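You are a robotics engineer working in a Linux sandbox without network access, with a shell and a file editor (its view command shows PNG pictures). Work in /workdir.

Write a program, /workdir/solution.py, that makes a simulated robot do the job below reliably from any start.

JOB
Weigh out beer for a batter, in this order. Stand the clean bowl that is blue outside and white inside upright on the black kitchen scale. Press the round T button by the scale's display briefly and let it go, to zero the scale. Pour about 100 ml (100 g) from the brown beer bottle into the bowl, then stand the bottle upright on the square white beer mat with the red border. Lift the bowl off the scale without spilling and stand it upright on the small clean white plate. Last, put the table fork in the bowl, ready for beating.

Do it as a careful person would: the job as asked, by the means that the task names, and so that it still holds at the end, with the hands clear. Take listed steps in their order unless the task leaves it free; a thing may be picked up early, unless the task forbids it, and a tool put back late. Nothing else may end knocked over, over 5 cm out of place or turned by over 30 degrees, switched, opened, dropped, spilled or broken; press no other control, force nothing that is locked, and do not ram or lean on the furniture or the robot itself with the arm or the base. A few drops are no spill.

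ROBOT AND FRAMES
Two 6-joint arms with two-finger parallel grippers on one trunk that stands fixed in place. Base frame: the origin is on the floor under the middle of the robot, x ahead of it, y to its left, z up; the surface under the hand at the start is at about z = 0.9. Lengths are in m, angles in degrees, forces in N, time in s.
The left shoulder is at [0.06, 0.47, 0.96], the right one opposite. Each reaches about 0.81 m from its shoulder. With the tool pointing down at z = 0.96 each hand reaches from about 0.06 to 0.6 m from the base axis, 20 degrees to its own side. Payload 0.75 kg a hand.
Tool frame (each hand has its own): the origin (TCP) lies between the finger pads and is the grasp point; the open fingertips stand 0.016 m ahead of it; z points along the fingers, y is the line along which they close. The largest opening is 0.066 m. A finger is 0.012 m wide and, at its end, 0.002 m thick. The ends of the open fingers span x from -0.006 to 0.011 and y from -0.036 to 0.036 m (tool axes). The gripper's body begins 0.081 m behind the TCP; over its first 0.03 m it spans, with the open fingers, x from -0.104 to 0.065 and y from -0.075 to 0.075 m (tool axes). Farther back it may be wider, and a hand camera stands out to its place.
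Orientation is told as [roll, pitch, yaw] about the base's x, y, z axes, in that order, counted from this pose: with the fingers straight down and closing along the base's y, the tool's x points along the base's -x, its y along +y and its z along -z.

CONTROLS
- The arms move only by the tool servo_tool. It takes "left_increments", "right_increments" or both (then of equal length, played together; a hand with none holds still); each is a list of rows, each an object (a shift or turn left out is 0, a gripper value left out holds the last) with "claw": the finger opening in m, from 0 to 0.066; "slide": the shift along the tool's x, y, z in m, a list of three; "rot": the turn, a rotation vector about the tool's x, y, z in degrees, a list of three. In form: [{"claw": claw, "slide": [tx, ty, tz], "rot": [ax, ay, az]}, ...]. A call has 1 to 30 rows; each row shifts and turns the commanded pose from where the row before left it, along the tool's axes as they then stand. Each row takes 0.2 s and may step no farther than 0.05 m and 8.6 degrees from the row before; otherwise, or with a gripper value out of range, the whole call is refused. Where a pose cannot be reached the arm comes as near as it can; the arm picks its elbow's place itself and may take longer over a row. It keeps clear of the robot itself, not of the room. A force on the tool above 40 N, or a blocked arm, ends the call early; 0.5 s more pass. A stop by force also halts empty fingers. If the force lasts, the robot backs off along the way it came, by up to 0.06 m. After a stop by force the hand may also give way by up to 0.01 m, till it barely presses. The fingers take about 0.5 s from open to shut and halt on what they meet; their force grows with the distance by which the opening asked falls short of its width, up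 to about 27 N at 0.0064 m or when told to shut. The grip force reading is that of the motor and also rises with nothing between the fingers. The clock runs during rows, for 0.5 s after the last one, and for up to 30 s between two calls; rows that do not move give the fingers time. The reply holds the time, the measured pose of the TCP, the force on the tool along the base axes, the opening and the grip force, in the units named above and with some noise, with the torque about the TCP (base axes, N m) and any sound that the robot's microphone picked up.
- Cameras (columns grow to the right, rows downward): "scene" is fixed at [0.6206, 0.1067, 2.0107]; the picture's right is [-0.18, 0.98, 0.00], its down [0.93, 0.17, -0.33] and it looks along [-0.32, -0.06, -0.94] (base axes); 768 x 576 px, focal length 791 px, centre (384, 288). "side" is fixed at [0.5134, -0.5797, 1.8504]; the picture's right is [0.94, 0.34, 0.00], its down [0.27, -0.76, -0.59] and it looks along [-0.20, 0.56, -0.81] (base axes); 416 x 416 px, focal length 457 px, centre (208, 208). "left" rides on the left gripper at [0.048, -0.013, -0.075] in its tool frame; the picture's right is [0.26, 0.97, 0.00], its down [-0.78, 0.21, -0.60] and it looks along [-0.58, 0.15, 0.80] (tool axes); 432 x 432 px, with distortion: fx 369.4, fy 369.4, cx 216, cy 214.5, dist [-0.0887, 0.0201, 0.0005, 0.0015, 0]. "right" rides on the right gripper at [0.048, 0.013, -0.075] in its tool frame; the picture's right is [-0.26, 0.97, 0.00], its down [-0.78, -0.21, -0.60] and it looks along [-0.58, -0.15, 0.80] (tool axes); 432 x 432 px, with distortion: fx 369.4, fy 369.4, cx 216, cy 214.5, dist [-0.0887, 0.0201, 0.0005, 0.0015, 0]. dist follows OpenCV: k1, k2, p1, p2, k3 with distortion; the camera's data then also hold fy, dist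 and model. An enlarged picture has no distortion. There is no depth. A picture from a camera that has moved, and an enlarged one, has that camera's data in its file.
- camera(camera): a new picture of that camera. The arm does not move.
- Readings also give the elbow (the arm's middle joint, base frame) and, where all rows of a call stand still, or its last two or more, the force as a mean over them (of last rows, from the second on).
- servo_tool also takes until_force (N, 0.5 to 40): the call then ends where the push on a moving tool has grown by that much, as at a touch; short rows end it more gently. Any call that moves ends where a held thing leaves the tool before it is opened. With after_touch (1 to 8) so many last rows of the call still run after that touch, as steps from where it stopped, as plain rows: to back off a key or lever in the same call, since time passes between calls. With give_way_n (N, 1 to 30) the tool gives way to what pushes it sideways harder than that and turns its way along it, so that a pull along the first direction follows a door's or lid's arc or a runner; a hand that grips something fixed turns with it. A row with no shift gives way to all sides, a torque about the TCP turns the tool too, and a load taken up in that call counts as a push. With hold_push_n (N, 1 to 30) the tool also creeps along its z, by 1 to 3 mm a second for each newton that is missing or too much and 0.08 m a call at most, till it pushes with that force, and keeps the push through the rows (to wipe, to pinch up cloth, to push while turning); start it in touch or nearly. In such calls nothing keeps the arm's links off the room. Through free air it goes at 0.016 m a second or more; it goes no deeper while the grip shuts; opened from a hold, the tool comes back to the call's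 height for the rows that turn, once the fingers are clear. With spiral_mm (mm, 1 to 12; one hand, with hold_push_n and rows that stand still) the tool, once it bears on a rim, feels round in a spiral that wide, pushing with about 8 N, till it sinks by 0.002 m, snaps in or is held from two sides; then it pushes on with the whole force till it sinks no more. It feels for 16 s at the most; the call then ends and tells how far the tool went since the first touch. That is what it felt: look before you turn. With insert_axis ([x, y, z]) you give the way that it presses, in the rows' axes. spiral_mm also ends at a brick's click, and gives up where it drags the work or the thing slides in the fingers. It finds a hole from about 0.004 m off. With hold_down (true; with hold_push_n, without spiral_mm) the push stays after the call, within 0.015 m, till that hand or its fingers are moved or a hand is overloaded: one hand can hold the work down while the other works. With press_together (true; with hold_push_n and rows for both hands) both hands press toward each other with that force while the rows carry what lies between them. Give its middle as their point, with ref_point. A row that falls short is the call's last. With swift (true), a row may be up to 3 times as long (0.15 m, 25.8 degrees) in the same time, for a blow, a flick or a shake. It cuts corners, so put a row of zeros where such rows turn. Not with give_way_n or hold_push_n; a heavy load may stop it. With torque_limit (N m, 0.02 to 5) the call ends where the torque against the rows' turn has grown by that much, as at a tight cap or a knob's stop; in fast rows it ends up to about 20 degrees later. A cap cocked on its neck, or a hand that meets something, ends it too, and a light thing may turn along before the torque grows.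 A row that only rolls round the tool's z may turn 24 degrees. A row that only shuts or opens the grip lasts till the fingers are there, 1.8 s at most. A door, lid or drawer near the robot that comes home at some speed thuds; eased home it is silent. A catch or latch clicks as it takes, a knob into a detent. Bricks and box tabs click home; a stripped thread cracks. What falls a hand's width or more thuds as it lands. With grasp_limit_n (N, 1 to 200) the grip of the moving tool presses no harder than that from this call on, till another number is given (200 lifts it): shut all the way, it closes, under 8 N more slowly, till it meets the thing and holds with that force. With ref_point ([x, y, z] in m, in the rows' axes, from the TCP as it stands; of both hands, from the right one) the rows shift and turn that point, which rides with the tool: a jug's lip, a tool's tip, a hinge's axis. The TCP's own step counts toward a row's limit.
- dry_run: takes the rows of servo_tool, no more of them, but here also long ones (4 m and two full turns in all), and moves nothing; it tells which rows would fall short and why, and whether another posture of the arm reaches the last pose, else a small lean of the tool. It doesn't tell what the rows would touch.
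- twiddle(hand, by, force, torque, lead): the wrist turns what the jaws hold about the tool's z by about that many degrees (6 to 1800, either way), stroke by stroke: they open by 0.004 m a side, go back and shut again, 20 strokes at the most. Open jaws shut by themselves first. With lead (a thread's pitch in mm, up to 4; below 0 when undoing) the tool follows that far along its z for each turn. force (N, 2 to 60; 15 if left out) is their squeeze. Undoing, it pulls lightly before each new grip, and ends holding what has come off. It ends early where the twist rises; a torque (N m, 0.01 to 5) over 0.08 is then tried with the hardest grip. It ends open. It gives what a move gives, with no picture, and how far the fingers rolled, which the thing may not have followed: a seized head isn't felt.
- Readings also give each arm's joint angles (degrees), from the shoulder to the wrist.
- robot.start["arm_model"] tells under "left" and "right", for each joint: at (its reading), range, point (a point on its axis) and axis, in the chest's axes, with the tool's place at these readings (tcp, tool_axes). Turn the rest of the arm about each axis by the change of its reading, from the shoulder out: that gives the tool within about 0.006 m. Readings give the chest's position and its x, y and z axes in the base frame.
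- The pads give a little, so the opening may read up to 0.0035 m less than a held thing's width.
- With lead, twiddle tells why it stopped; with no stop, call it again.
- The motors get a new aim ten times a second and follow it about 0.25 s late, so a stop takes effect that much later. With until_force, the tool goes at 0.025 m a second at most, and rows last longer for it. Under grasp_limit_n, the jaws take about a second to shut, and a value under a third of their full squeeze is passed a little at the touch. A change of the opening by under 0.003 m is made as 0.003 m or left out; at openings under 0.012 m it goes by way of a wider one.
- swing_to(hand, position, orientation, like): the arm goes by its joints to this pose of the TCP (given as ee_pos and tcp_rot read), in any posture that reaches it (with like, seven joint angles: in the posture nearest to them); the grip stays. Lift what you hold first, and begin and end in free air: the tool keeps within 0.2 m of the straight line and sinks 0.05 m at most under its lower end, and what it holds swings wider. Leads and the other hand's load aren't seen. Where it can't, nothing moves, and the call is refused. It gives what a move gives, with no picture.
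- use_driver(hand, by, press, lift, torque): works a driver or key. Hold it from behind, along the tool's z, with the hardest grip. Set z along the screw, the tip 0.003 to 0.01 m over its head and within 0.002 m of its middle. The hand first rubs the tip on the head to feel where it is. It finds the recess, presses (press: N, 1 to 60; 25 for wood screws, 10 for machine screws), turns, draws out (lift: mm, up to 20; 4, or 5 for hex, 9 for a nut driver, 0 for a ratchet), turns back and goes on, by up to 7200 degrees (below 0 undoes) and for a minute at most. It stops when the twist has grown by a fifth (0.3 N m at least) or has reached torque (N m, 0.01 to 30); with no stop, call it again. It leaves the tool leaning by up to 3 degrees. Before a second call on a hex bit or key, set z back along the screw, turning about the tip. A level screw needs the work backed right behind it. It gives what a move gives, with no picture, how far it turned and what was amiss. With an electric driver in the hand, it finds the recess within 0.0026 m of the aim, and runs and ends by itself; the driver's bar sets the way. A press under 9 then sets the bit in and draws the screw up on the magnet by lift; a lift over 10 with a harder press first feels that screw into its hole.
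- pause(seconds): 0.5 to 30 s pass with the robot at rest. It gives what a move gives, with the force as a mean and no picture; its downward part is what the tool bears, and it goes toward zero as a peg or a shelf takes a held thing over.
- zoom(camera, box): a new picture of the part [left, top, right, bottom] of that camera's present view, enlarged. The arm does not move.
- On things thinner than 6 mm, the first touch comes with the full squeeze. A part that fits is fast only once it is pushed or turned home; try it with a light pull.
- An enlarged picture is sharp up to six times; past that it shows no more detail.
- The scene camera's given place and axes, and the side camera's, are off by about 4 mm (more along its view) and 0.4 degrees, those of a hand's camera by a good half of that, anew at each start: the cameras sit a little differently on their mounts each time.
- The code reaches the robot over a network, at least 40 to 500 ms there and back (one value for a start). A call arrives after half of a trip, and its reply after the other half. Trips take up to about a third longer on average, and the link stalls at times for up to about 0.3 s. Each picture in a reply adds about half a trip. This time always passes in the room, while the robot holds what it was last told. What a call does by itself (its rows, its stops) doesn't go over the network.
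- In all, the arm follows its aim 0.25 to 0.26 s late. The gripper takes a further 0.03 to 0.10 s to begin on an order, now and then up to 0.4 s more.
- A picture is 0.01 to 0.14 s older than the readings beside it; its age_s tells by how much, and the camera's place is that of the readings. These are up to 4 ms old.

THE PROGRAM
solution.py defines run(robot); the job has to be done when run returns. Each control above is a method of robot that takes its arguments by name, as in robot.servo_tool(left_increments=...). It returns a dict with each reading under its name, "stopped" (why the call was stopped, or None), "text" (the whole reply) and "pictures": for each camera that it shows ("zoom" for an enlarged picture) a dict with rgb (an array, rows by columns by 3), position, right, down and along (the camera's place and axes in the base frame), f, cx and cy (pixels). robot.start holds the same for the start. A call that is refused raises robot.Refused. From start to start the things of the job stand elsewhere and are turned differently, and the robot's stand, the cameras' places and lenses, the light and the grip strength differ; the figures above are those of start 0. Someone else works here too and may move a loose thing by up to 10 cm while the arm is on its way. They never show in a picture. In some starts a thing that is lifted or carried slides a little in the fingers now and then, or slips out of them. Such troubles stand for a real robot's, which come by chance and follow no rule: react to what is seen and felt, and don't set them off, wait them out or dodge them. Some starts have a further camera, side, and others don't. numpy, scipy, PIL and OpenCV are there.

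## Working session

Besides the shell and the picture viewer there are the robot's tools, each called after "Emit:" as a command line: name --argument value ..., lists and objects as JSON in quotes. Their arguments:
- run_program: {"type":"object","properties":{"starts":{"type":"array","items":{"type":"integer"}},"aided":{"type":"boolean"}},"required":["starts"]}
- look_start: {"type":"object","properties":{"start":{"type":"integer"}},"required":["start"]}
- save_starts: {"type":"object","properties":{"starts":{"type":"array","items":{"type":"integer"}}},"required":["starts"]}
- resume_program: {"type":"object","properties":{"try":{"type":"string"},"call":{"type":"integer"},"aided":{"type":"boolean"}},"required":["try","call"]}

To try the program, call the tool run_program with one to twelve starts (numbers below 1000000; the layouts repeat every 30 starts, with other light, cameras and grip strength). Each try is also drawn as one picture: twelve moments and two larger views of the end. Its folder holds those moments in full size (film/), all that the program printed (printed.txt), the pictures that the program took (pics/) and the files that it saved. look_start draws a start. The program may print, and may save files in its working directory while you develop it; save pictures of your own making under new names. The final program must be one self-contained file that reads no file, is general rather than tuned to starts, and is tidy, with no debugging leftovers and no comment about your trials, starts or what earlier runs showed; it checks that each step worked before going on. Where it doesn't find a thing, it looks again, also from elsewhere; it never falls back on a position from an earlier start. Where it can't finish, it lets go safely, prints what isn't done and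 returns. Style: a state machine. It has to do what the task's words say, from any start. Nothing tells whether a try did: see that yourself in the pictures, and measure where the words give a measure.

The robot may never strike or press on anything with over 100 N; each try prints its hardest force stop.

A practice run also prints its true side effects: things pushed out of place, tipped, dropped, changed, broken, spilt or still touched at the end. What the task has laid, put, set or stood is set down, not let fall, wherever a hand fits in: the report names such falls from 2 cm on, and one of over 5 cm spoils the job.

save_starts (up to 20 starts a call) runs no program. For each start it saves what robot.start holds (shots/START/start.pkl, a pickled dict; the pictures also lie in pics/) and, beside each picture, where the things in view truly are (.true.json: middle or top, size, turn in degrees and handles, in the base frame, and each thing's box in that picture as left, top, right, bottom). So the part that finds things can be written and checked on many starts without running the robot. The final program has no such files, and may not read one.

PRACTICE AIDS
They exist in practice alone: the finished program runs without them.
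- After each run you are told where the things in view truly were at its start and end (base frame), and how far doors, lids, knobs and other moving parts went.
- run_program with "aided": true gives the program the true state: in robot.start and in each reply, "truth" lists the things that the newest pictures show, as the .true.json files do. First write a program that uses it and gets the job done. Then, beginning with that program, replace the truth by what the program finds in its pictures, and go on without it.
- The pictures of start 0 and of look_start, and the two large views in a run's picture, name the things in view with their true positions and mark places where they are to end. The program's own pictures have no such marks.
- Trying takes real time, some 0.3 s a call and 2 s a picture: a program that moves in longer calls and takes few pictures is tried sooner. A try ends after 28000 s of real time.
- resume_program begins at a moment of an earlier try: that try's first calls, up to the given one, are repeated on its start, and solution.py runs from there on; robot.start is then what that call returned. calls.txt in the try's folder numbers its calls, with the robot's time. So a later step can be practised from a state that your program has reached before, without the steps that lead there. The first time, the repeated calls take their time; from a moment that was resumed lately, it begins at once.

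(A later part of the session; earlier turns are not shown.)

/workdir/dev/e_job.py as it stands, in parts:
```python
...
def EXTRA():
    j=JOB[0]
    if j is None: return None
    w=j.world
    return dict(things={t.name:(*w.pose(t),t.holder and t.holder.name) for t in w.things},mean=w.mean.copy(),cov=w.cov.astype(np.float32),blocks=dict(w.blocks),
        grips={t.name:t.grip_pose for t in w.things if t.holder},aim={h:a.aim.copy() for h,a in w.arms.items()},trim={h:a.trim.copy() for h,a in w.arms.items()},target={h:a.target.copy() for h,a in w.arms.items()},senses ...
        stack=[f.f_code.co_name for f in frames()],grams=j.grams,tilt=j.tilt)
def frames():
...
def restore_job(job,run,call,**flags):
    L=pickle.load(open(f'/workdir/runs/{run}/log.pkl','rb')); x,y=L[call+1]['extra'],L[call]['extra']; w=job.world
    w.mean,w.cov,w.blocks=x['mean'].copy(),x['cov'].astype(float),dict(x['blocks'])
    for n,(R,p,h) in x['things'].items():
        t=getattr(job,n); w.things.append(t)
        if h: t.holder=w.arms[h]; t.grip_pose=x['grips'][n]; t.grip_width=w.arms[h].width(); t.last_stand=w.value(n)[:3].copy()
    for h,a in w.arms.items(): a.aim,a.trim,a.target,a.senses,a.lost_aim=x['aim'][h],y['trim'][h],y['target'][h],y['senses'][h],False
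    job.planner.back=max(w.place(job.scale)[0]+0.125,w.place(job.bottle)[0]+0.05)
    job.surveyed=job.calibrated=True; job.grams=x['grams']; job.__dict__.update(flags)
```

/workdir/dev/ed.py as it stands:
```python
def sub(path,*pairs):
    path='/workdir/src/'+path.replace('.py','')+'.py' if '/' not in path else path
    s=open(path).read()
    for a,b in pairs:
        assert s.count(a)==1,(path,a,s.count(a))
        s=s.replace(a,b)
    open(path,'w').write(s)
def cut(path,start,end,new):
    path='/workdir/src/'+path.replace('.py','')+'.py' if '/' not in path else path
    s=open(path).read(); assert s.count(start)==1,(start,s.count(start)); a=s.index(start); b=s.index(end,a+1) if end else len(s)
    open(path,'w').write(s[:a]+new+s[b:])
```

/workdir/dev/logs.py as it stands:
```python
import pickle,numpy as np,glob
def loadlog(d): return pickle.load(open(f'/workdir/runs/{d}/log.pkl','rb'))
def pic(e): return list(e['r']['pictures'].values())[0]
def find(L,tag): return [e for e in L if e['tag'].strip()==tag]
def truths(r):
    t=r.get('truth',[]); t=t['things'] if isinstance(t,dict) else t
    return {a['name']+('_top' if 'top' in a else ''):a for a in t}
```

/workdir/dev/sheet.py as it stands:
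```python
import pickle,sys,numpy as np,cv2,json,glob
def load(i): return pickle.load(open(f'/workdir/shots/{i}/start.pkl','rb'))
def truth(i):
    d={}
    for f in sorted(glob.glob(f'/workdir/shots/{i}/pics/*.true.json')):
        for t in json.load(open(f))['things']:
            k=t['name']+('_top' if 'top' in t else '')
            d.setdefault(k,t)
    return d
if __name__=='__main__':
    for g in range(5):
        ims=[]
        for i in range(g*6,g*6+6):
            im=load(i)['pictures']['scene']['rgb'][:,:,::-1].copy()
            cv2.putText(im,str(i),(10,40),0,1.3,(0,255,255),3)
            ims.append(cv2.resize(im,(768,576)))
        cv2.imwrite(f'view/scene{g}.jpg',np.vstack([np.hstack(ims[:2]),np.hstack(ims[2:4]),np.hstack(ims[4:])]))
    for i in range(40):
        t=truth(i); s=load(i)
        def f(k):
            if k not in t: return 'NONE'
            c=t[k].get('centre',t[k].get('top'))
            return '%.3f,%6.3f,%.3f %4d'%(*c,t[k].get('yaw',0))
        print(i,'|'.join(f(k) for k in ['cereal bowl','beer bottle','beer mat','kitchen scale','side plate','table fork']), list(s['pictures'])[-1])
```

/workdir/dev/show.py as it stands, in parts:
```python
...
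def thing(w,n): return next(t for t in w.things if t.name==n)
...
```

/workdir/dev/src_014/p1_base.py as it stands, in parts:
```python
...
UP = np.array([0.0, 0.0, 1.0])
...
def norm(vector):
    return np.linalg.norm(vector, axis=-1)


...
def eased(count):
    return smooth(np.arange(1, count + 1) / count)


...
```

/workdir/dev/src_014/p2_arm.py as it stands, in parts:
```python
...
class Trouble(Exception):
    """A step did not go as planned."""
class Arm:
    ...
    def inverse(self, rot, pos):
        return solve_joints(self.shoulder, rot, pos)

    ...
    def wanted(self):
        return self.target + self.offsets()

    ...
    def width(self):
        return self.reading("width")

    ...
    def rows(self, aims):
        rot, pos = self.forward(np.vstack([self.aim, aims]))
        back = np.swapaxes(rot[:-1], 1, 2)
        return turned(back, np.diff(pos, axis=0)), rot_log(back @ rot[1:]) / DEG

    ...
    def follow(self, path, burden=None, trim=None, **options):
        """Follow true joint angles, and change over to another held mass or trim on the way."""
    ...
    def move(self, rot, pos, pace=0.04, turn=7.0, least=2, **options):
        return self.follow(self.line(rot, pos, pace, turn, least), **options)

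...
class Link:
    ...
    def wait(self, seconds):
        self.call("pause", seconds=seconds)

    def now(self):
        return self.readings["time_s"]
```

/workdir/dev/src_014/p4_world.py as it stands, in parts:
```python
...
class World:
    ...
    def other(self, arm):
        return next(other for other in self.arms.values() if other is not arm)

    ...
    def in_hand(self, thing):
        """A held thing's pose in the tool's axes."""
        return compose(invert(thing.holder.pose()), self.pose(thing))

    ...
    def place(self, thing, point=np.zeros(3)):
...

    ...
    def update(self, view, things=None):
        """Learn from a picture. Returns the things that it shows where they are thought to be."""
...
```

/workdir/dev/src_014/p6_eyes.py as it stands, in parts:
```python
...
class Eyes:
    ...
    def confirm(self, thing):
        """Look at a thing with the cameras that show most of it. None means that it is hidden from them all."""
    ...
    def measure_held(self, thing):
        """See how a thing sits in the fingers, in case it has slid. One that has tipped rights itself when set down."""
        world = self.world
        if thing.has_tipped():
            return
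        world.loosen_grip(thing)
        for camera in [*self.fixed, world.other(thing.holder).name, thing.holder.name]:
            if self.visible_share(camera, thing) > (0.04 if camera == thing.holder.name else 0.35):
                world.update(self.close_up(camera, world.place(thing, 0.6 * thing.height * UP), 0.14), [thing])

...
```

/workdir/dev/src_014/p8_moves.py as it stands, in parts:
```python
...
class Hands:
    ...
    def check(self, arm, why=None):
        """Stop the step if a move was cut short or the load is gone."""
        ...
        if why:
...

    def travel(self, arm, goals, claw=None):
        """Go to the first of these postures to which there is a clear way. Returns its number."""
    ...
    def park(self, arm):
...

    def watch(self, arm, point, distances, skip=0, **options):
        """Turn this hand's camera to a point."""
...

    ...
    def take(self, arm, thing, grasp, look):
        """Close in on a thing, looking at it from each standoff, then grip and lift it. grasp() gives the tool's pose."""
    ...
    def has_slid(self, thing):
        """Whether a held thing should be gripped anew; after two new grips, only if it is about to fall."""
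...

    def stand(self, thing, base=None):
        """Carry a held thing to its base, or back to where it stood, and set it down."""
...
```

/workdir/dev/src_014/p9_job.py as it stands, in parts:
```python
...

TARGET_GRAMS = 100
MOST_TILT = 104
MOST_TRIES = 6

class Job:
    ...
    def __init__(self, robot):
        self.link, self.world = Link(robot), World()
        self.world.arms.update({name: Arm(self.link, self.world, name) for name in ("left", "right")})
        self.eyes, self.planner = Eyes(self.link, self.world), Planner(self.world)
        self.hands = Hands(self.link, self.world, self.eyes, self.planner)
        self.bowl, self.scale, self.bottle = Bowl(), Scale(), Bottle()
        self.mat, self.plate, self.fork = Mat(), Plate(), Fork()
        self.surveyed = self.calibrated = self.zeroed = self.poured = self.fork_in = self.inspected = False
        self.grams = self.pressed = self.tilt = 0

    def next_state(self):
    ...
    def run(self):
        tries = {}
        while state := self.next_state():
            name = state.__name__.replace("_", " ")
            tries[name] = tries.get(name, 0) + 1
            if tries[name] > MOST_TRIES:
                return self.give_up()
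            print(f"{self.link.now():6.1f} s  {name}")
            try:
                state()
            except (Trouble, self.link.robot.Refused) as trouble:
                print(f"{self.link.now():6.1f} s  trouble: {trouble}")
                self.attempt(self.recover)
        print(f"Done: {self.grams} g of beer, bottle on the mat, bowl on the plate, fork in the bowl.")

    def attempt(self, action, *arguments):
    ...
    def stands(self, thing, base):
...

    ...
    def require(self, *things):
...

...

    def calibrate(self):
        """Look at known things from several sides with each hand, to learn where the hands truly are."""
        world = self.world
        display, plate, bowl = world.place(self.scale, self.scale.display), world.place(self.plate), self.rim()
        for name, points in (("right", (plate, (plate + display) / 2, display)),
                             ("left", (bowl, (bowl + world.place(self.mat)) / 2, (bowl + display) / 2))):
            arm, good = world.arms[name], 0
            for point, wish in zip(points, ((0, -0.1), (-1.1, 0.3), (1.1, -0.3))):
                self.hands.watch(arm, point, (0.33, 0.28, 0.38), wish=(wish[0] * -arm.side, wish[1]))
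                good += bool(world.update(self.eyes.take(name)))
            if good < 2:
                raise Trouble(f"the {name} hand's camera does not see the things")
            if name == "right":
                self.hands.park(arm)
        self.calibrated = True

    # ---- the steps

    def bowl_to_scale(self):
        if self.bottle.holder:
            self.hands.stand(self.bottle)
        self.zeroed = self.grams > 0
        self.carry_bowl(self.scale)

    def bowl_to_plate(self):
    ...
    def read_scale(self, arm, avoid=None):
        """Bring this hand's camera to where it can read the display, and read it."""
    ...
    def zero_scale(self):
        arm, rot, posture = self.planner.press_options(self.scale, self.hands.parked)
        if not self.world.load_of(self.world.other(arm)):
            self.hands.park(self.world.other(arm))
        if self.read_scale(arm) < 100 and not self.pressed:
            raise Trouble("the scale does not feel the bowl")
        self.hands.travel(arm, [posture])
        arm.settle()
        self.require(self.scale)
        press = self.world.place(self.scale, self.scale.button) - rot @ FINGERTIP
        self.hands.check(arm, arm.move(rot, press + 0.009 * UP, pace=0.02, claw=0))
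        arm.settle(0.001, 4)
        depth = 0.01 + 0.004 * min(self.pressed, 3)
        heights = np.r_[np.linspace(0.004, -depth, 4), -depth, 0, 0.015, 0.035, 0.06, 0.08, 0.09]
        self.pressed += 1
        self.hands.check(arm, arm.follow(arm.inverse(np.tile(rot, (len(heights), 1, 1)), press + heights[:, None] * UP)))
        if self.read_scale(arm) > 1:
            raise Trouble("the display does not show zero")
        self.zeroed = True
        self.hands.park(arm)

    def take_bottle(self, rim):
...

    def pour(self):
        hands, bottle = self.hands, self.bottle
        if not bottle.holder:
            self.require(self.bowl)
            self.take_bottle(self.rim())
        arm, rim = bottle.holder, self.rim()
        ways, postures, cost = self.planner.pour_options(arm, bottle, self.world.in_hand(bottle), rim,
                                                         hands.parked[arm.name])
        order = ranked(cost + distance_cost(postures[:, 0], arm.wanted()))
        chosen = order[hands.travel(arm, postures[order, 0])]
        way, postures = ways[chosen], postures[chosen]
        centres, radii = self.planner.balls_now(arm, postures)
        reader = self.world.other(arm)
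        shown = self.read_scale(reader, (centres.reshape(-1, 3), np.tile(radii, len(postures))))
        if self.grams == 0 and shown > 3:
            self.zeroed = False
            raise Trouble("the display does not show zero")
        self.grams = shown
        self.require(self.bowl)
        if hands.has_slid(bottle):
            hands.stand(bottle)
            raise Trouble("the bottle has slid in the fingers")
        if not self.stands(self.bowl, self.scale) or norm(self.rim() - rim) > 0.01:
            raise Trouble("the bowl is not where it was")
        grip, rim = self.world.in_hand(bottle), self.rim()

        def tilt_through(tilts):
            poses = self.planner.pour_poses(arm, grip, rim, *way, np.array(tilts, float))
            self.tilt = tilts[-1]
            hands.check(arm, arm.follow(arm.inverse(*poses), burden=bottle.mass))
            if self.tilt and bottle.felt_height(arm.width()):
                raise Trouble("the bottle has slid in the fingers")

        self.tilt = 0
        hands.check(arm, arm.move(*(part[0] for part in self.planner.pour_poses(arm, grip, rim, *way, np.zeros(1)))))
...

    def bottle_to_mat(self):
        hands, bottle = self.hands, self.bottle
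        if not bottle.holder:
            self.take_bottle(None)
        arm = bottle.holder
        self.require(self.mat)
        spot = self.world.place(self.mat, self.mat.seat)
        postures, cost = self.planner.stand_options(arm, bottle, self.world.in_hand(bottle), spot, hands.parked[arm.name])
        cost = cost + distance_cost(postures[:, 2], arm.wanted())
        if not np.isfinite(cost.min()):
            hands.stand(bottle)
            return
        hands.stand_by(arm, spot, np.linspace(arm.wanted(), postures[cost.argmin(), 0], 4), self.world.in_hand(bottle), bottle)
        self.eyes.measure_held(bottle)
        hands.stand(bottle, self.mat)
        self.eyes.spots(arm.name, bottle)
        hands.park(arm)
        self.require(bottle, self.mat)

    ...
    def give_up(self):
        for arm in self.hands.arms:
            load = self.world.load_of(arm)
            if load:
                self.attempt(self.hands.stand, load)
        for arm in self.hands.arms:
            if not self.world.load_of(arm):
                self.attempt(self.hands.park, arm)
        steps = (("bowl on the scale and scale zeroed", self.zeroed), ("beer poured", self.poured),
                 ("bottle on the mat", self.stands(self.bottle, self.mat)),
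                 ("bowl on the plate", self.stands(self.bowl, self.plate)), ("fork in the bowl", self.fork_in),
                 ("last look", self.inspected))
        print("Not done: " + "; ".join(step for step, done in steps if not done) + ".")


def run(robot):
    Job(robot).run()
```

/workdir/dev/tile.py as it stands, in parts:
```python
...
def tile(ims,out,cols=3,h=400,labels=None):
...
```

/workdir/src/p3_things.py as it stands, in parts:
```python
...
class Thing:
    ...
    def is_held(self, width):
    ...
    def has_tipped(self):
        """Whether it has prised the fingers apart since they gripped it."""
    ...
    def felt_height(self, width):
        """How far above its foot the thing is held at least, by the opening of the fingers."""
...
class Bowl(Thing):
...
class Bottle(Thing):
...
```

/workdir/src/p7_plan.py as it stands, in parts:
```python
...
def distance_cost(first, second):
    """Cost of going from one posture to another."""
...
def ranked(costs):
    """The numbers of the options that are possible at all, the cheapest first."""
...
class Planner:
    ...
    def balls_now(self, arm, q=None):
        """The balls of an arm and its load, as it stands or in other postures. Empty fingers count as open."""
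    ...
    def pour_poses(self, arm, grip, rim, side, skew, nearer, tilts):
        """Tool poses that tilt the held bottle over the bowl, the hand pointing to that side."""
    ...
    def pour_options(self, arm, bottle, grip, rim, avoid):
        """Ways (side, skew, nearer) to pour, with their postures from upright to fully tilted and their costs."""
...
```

```bash
cd /workdir/dev; export OMP_NUM_THREADS=1 OPENBLAS_NUM_THREADS=1; cat > t49.py <<'EOF'
from lib import *
for run in sys.argv[1:]:
    L=loadlog(run); rows=[]
    for i,e in enumerate(L[:-1]):
        if e['extra'] and 'dose' in e['extra']['stack'] and e['r'].get('pictures'):
            x=L[i+1]['extra']; T=truths(e['r']); b=T.get('beer bottle'); R,p,h=e['extra']['things']['bottle']; bo=T.get('cereal bowl')
            rows.append((e['state']['time_s'],e['extra']['tilt'],x['grams']))
    if not rows: continue
    r=np.array(rows); k=(r[:,2]>0).argmax(); blind=(np.diff(r[:,0])==0).sum()
    print(run[4:],f"onset {r[k,1]:.0f} top {r[:,1].max():.1f} n {len(r)} again {blind} dt {np.median(np.diff(r[:,0])):.1f}",r[k:,2].astype(int).tolist())
EOF
python3 t49.py $(cd ../runs; ls -d 013_* 014_*) | cut -c1-170
```

```text
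start13 onset 86 top 90.3 n 28 again 0 dt 1.1 [6, 20, 35, 51, 62, 71, 80, 88, 93, 97, 99]
start17 onset 87 top 91.3 n 28 again 0 dt 1.2 [9, 21, 39, 54, 68, 77, 86, 92, 96, 99]
start18 onset 87 top 91.5 n 28 again 0 dt 1.5 [8, 24, 40, 56, 70, 82, 89, 94, 98, 100]
start20 onset 86 top 90.7 n 28 again 0 dt 0.9 [3, 13, 24, 40, 57, 67, 74, 82, 90, 96, 100]
start21 onset 86 top 91.1 n 27 again 0 dt 1.5 [2, 13, 27, 44, 63, 75, 83, 89, 95, 98]
start23 onset 86 top 90.8 n 29 again 0 dt 0.9 [3, 14, 26, 42, 56, 67, 76, 85, 89, 93, 96, 99]
start25 onset 87 top 91.2 n 27 again 0 dt 1.3 [11, 24, 39, 56, 71, 79, 86, 94, 97]
start26 onset 86 top 90.2 n 27 again 0 dt 1.6 [12, 29, 43, 60, 73, 82, 90, 95, 99, 102]
start28 onset 87 top 91.8 n 29 again 0 dt 1.5 [6, 17, 32, 50, 67, 77, 85, 92, 96, 99, 101]
start29 onset 87 top 91.2 n 27 again 0 dt 1.6 [11, 25, 42, 59, 72, 83, 91, 97, 100]
start6 onset 86 top 90.7 n 28 again 0 dt 1.9 [5, 19, 37, 55, 71, 82, 90, 95, 96, 99, 104]
start14 onset 87 top 91.3 n 28 again 0 dt 1.4 [9, 22, 38, 54, 68, 81, 90, 95, 98, 100]
start19 onset 86 top 90.7 n 29 again 0 dt 0.9 [2, 11, 23, 38, 54, 65, 72, 82, 88, 93, 97, 99]
start21 onset 86 top 90.3 n 27 again 0 dt 1.5 [7, 19, 36, 53, 68, 79, 87, 94, 99, 102]
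start22 onset 86 top 90.6 n 28 again 0 dt 1.2 [5, 15, 29, 46, 61, 72, 83, 90, 94, 97, 100]
start24 onset 86 top 90.7 n 28 again 0 dt 1.0 [3, 12, 25, 45, 59, 68, 76, 85, 91, 96, 99]
start27 onset 87 top 91.9 n 30 again 0 dt 0.9 [3, 13, 25, 40, 56, 68, 77, 84, 89, 93, 98, 101]
start29 onset 86 top 91.4 n 27 again 0 dt 1.6 [2, 11, 24, 43, 58, 68, 81, 91, 97, 101]
start30 onset 86 top 90.5 n 27 again 0 dt 1.4 [8, 20, 35, 51, 65, 76, 86, 93, 97, 100]
start31 onset 86 top 90.2 n 29 again 0 dt 0.9 [5, 15, 33, 48, 61, 70, 79, 85, 90, 93, 96, 99]
start34 onset 87 top 91.2 n 28 again 0 dt 1.0 [10, 21, 37, 53, 63, 73, 83, 89, 94, 97]
start37 onset 87 top 91.4 n 28 again 0 dt 1.0 [8, 21, 35, 50, 64, 73, 80, 89, 95, 99]
start39 onset 86 top 90.1 n 28 again 0 dt 0.9 [8, 17, 31, 46, 60, 69, 76, 85, 91, 95, 99]
```

```bash
cd /workdir/dev; export OMP_NUM_THREADS=1 OPENBLAS_NUM_THREADS=1; cat >> ../src/p8_moves.py <<'EOF'
# ---------------------------------------------------------------- pouring

TARGET_GRAMS = 100
MOST_TILT = 104


class Pourer:
    """Tilts the held bottle over the bowl, led by the scale's display, which the other hand's camera reads."""

    def __init__(self, hands, bottle, bowl, scale):
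        self.hands, self.link, self.world, self.eyes = hands, hands.link, hands.world, hands.eyes
        self.bottle, self.bowl, self.scale = bottle, bowl, scale
        self.arm = self.grip = self.rim = self.way = None
        self.grams, self.tilt = 0, 0.0
        self.begun = self.emptied = False

    def finished(self):
        return self.grams >= TARGET_GRAMS - 5 or self.emptied

    def present_rim(self):
        return self.world.place(self.bowl, self.bowl.height * UP)

    def poses(self, tilts):
        return self.hands.planner.pour_poses(self.arm, self.grip, self.rim, *self.way, np.array(tilts, float))

    def read(self, refit):
        return self.eyes.grams(self.world.other(self.arm).name, self.scale, refit)

    def tilt_through(self, tilts):
        self.tilt = tilts[-1]
        self.hands.check(self.arm, self.arm.follow(self.arm.inverse(*self.poses(tilts)), burden=self.bottle.mass))
        if self.tilt and self.bottle.felt_height(self.arm.width()):
            raise Trouble("the bottle has slid in the fingers")

    def watch_bowl(self):
        self.eyes.confirm(self.bowl)
        if norm(self.present_rim() - self.rim) > 0.015:
            raise Trouble("the bowl is not where it was")

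    def pour(self, way):
        """Pour up to the target, and bring the bottle upright again whatever happens."""
        self.arm, self.way, self.tilt = self.bottle.holder, way, 0.0
        self.grip, self.rim = self.world.in_hand(self.bottle), self.present_rim()
        rot, pos = self.poses([0])
        self.hands.check(self.arm, self.arm.move(rot[0], pos[0]))
        try:
            self.tilt_through(50 * eased(16))
            self.begun = True
            for _ in range(3):
                if not self.finished():
                    self.dose()
        finally:
            self.bottle.mass, self.bowl.mass = Bottle.mass - self.grams / 1000, Bowl.mass + self.grams / 1000
            if self.bottle.is_held(self.arm.width()):
                self.tilt_through(self.tilt * (1 - eased(4 + int(self.tilt / 4))))

    def dose(self):
        """Tilt on in steps that are sized by the display, and cut the stream off as it nears the target."""
        step, then, blind = 0.0, self.link.now() - 1, 0
        for count in range(80):
            shown = self.read(refit=False)
            if shown is None or not -6 < shown - self.grams < 120:
                blind += 1
                if blind > 1:
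                    raise Trouble("the display cannot be read")
                continue
            rate = max(shown - self.grams, 0) / (self.link.now() - then)
            self.grams, then, blind = max(shown, self.grams), self.link.now(), 0
            self.emptied = self.tilt >= MOST_TILT
            if shown + rate >= TARGET_GRAMS - 1 or self.emptied:
                break
            if shown == 0 and count % 4 == 2:
                self.watch_bowl()
            per_degree = np.interp(self.tilt, (60, 75, 82), (5, 13, 20))
            room = TARGET_GRAMS + 3 - shown - 2.2 * rate - 0.7 * step * per_degree * (shown > 0)
            step = np.clip(0.7 * room / per_degree, 0, np.interp(self.tilt, (68, 78), (3, 1.25)))
            self.tilt_through([self.tilt + step])
        self.tilt_through(self.tilt - np.array([5, 9, 10]))
        self.link.wait(1.5)
        self.grams = self.read(refit=True) or self.grams


EOF
cat > /tmp/e4.py <<'EOF'
from ed import *
sub('p9_job',("TARGET_GRAMS = 100\nMOST_TILT = 104\n",""),
("""        self.surveyed = self.calibrated = self.zeroed = self.poured = self.fork_in = self.inspected = False
        self.grams = self.pressed = self.tilt = 0
""","""        self.pourer = Pourer(self.hands, self.bottle, self.bowl, self.scale)
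        self.surveyed = self.calibrated = self.zeroed = self.poured = self.fork_in = self.inspected = False
        self.presses = 0
"""),
("self.zeroed = self.grams > 0","self.zeroed = self.pourer.begun"),
("< 100 and not self.pressed:","< 100 and not self.presses:"),
("min(self.pressed, 3)","min(self.presses, 3)"),("self.pressed += 1","self.presses += 1"),
("""                return self.give_up()
""","""                self.give_up()
                break
"""),
("""        print(f"Done: {self.grams} g of beer, bottle on the mat, bowl on the plate, fork in the bowl.")
""","""        self.report()
"""))
cut('p9_job','        steps = (("bowl on the scale and','def run(robot)','''
    def report(self):
        grams = self.pourer.grams
        steps = {"bowl on the scale and scale zeroed": self.zeroed,
                 f"about {TARGET_GRAMS} g of beer poured": abs(grams - TARGET_GRAMS) <= 10,
                 "bottle on the mat": self.stands(self.bottle, self.mat),
                 "bowl on the plate": self.stands(self.bowl, self.plate),
                 "fork in the bowl": self.fork_in,
                 "last look": self.inspected}
        missing = "; ".join(step for step, done in steps.items() if not done)
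        print(f"Not done: {missing}." if missing else "Done.", f"The scale showed {grams} g of beer.")


''')
cut('p9_job','    def pour(self):','    def bottle_to_mat(','''    def pour(self):
        hands, bottle, pourer = self.hands, self.bottle, self.pourer
        if not bottle.holder:
            self.require(self.bowl)
            self.take_bottle(self.rim())
        arm, rim = bottle.holder, self.rim()
        grip = self.world.in_hand(bottle)
        ways, postures, cost = self.planner.pour_options(arm, bottle, grip, rim, hands.parked[arm.name])
        order = ranked(cost + distance_cost(postures[:, 0], arm.wanted()))
        chosen = order[hands.travel(arm, postures[order, 0])]
        centres, radii = self.planner.balls_now(arm, postures[chosen])
        shown = self.read_scale(self.world.other(arm), (centres.reshape(-1, 3), np.tile(radii, len(centres))))
        if shown > 3 and not pourer.begun:
            self.zeroed = False
            raise Trouble("the display does not show zero")
        pourer.grams = shown
        self.require(self.bowl)
        if hands.has_slid(bottle):
            hands.stand(bottle)
            raise Trouble("the bottle has slid in the fingers")
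        if not self.stands(self.bowl, self.scale) or norm(self.rim() - rim) > 0.01:
            raise Trouble("the bowl is not where it was")
        if not pourer.finished():
            pourer.pour(ways[chosen])
        self.poured = pourer.finished()

''')
cut('p9_job','    def calibrate(self):','    # ---- the steps','''    def calibrate(self):
        """Look at known things from several sides with each hand, to learn where the hands truly are."""
        world = self.world
        sights = world.place(self.scale, self.scale.display), world.place(self.plate), world.place(self.mat), self.rim()
        far_right, right, left, far_left = sorted(sights, key=lambda sight: sight[1])
        for name, points in (("right", (far_right, (far_right + right) / 2, right)),
                             ("left", (left, (left + far_left) / 2, (left + right) / 2))):
            arm, good = world.arms[name], 0
            self.hands.park(world.other(arm))
            for point, (yaw, lean) in zip(points, ((0, -0.1), (1.1, 0.3), (-1.1, -0.3))):
                self.hands.watch(arm, point, (0.33, 0.28, 0.38), wish=(yaw * arm.side, lean))
                good += bool(world.update(self.eyes.take(name)))
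            if good < 2:
                raise Trouble(f"the {name} hand's camera does not see the things")
        self.calibrated = True

''')
sub('p6_eyes',("        if thing.has_tipped():\n","        if thing.has_tipped() or not thing.has_edges:\n"))
sub('/workdir/dev/e_job.py',("grams=j.grams,tilt=j.tilt","grams=j.pourer.grams,tilt=j.pourer.tilt"),("job.grams=x['grams']","job.pourer.grams=x['grams']"))
EOF
PYTHONPATH=. python3 /tmp/e4.py; cat ../src/p*.py | awk 'length>120{print FILENAME": "NR": "$0}' | cut -c1-170
```

```text
-: 275:         hand, load = ((heights[1:] - heights[0]) / NUDGE for heights in (places[:, 2] - 0.1 * rots[:, 2, 2], places[:, 2]))
-: 311:             self.target, self.burden, self.trim = target, self.burden + share * more_burden, self.trim + share * more_trim
-: 618:         plain = np.vstack([grid([38, 43], [-2, 2]), grid([115], [-6, 6]), grid([-88, -78], [0]), grid([65, 85], [-22, 22])])
-: 622:         """The tool's pose, in the fork's axes, for a pinch across the neck; after a fall that may lie flat on the counter."""
-: 789:         self.mean[self.blocks[thing.name][2]] -= max(thing.felt_height(thing.holder.width()) - self.grip_height(thing), 0)
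-: 883:             total = total + np.concatenate([scores(some, part) for some in np.array_split(poses, 1 + len(poses) // 50000)])
-: 944:    .+..   |   ...    |   .++.   |   ...    |     ...  | ........ |   .++.   |......... |   .++.   |   .+.    |  +##+.+#+|
-: 945:  .#####+  |  +###.   | .#####+  | .#####+  |    +###  |.#######+ |  +#####  |######### | +######  | +#####.  | ###++###+|
-: 946:  ###++##. | +####.   |.###++##+ | ###+###+ |   .####  |.##.....  | +##++##+ |.+++++### |.##+..##+ |.##+.###. |.##+  .##+|
-: 947: .##.  ##+ |.#+.##.   |.##.  ### |.##   ### |   +####  |.##       |.##.  ... |      ##. |+##   ### |+##   ##+ |+##    ##+|
-: 948: +##   +## |   .##.   |      +## |      +#+ |  .#++##  |.##       |.##       |     +#+  |+##   ##+ |##+   +## |+##    ##+|
-: 949: +##   +## |   .##.   |     .##+ |     .##. |  ## +##  |.##+###+  |+##.+++.  |    .##   | ##+..##. |##+   +## |+##    ##+|
-: 950: +##   .## |   .##.   |    .###  |   +###.  | +#. .##  |+#######+ |+#######. |    ##+   |  #####.  |+##. .### |+##    ##+|
-: 951: +##   .## |   .##.   |   .###.  |   +###+  |.#+  .##  |.++.  ### |+##+ .### |   .##    | ###++##. | ######## |.##+  +##+|
-: 952: +##   +## |   .##.   |  .##+    |      ##+ |##.  +##. |      .##.|+##   .## |   ##+    |+##   +## | .+##++## | +#######+|
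-: 953: .##   +## |   .##.   | .##+     |      .## |#########+|      .##.|+##   .## |  .##.    |##+   .##.|      +#+ |  +##+ ##+|
-: 954: .##.  ##+ |   .##.   |.##+      |+##   +## |+++++###+.|+#+   +## |.##.  +## |  +##     |###   +## |.++   ##+ |       ##+|
-: 955:  +##++##. | .++###+. |+###+++++ |.###++##+ |     .##  |.##+.+##+ | ###.+##+ |  +##     |+##+..##+ |.##+.###  | +#+  .##.|
-: 956:   #####.  |.########.|+######## | .#####+  |     .##  | +#####+  |  #####+  |  ##+     | +######  | +#####.  | +######+ |
-: 957:    ...    | ........ | ........ |   ....   |      ..  |   ...    |   ....   |  ..      |   ....   |   ...    |  .++++.  |"""
-: 1018:         found = np.log(0.08 + np.array([self.along(field, placed(pose, line[:, 0]), placed((pose[0], 0 * pose[1]), line[:, 1])).mean(1)
-: 1148:                 if self.discovers(self.take(camera, centre, 0.28), thing, centre[:2] - 0.26, centre[:2] + 0.26, heights):
-: 1156:         return max((lines.best_pose(fork.looks(side), guesses) for side in {False, fork.fallen}), key=lambda found: found[0])
-: 1175:         yaw, along, aside = grid(np.arange(0, 360, 2.5) * DEG, np.arange(-0.062, -0.044, 0.004), np.arange(-0.02, 0.021, 0.004)).T
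-: 1299:             path = arm.inverse(rot, wrist + rot[..., 2] * WRIST_TO_TCP + hop[..., None] * UP - pull[..., None] * unit(out))
-: 1374:             cost = (take_cost + (choices[:, 1] / 0.4) ** 2).reshape(-1, len(sides), 1) + put_cost.reshape(-1, 1, len(sides))
-: 1389:             if self.bowl_grasp(bowl, place, spot, parked) and self.bowl_grasp(bowl, self.world.place(bowl), place, parked):
-: 1530:         for margin, (find_way, count) in product((0.024, 0.014, 0.0), ((self.planner.route, 8), (self.planner.detour, 1))):
-: 1555:             self.watch(helper, point, (0.3, 0.38, 0.48), avoid=(centres.reshape(-1, 3), np.tile(radii, len(centres)) + 0.015))
-: 1560:         """Close in on a thing, looking at it from each standoff, then grip and lift it. grasp() gives the tool's pose."""
-: 1585:         """Lift a gripped thing, drawn nearer first if it is too heavy at that reach. If it does not come well, put it back."""
-: 1898:             self.hands.watch(arm, self.world.place(self.scale, self.scale.display), (0.22, 0.27, 0.33), skip, avoid=avoid)
-: 1919:         self.hands.check(arm, arm.follow(arm.inverse(np.tile(rot, (len(heights), 1, 1)), press + heights[:, None] * UP)))
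-: 1932:         self.hands.take(arm, bottle, lambda: (rot, world.place(bottle) + pos), lambda: self.eyes.spots(arm.name, bottle))
-: 1967:         postures, cost = self.planner.stand_options(arm, bottle, self.world.in_hand(bottle), spot, hands.parked[arm.name])
-: 1972:         hands.stand_by(arm, spot, np.linspace(arm.wanted(), postures[cost.argmin(), 0], 4), self.world.in_hand(bottle), bottle)
-: 1989:             hands.take(arm, fork, lambda: compose(world.pose(fork), grasp), lambda: self.eyes.spots_fork(arm.name, fork))
```

```bash
cd /workdir; ls; ls dev src; wc -l src/*.py; cat dev/build.sh; cat src/p*.py | awk 'length>120' | wc -l
```

```text
dev
pics
runs
shots
solution.py
src
start0
view
dev:
build.sh
cal.pkl
cmp.py
disp.pkl
disp2.pkl
disp_lab.pkl
disp_new.pkl
e_bowl.py
e_bowl2.py
e_cal.py
e_drag.py
e_forkdata.py
e_job.py
e_pour.py
e_truefork.py
ed.py
exp2.py
explib.py
fake.py
fit0.py
fork.pkl
forkcand.pkl
forkdata.py
fric.pkl
fric.py
fric2.py
fuzz.sh
geo.py
inhand.py
kin.py
kin0.py
lib.py
logs.py
mkglyph.py
moved.py
pics.py
pourlog.py
sheet.py
shim.py
show.py
slides.py
src_008
src_010
src_013
src_014
sum.sh
t1.py
t10.py
t11.py
t12.py
t13.py
t14.py
t15.py
t16.py
t17.py
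t18.py
t19.py
t2.py
t20.py
t21.py
t22.py
t23.py
t24.py
t25.py
t26.py
t27.py
t28.py
t29.py
t3.py
t30.py
t31.py
t32.py
t33.py
t34.py
t35.py
t36.py
t4.py
t40.py
t41.py
t42.py
t43.py
t44.py
t45.py
t46.py
t47.py
t48.py
t49.py
t5.py
t6.py
t7.py
t8.py
t9.py
tile.py

src:
p1_base.py
p2_arm.py
p3_things.py
p4_world.py
p5_display.py
p5b_fork.py
p6_eyes.py
p7_plan.py
p8_moves.py
p9_job.py
   193 src/p1_base.py
   188 src/p2_arm.py
   249 src/p3_things.py
   310 src/p4_world.py
    45 src/p5_display.py
    60 src/p5b_fork.py
   142 src/p6_eyes.py
   314 src/p7_plan.py
   235 src/p8_moves.py
   359 src/p9_job.py
  2095 total
#!/bin/bash
cd /workdir; cat src/p*.py > solution.py
if [ $# -gt 0 ]; then cat dev/shim.py dev/e_job.py >> solution.py; for f in "$@"; do [ "$f" != log ] && cat dev/$f >> solution.py; done; fi
python3 -m py_compile solution.py && rm -rf __pycache__; wc -l solution.py
37
```

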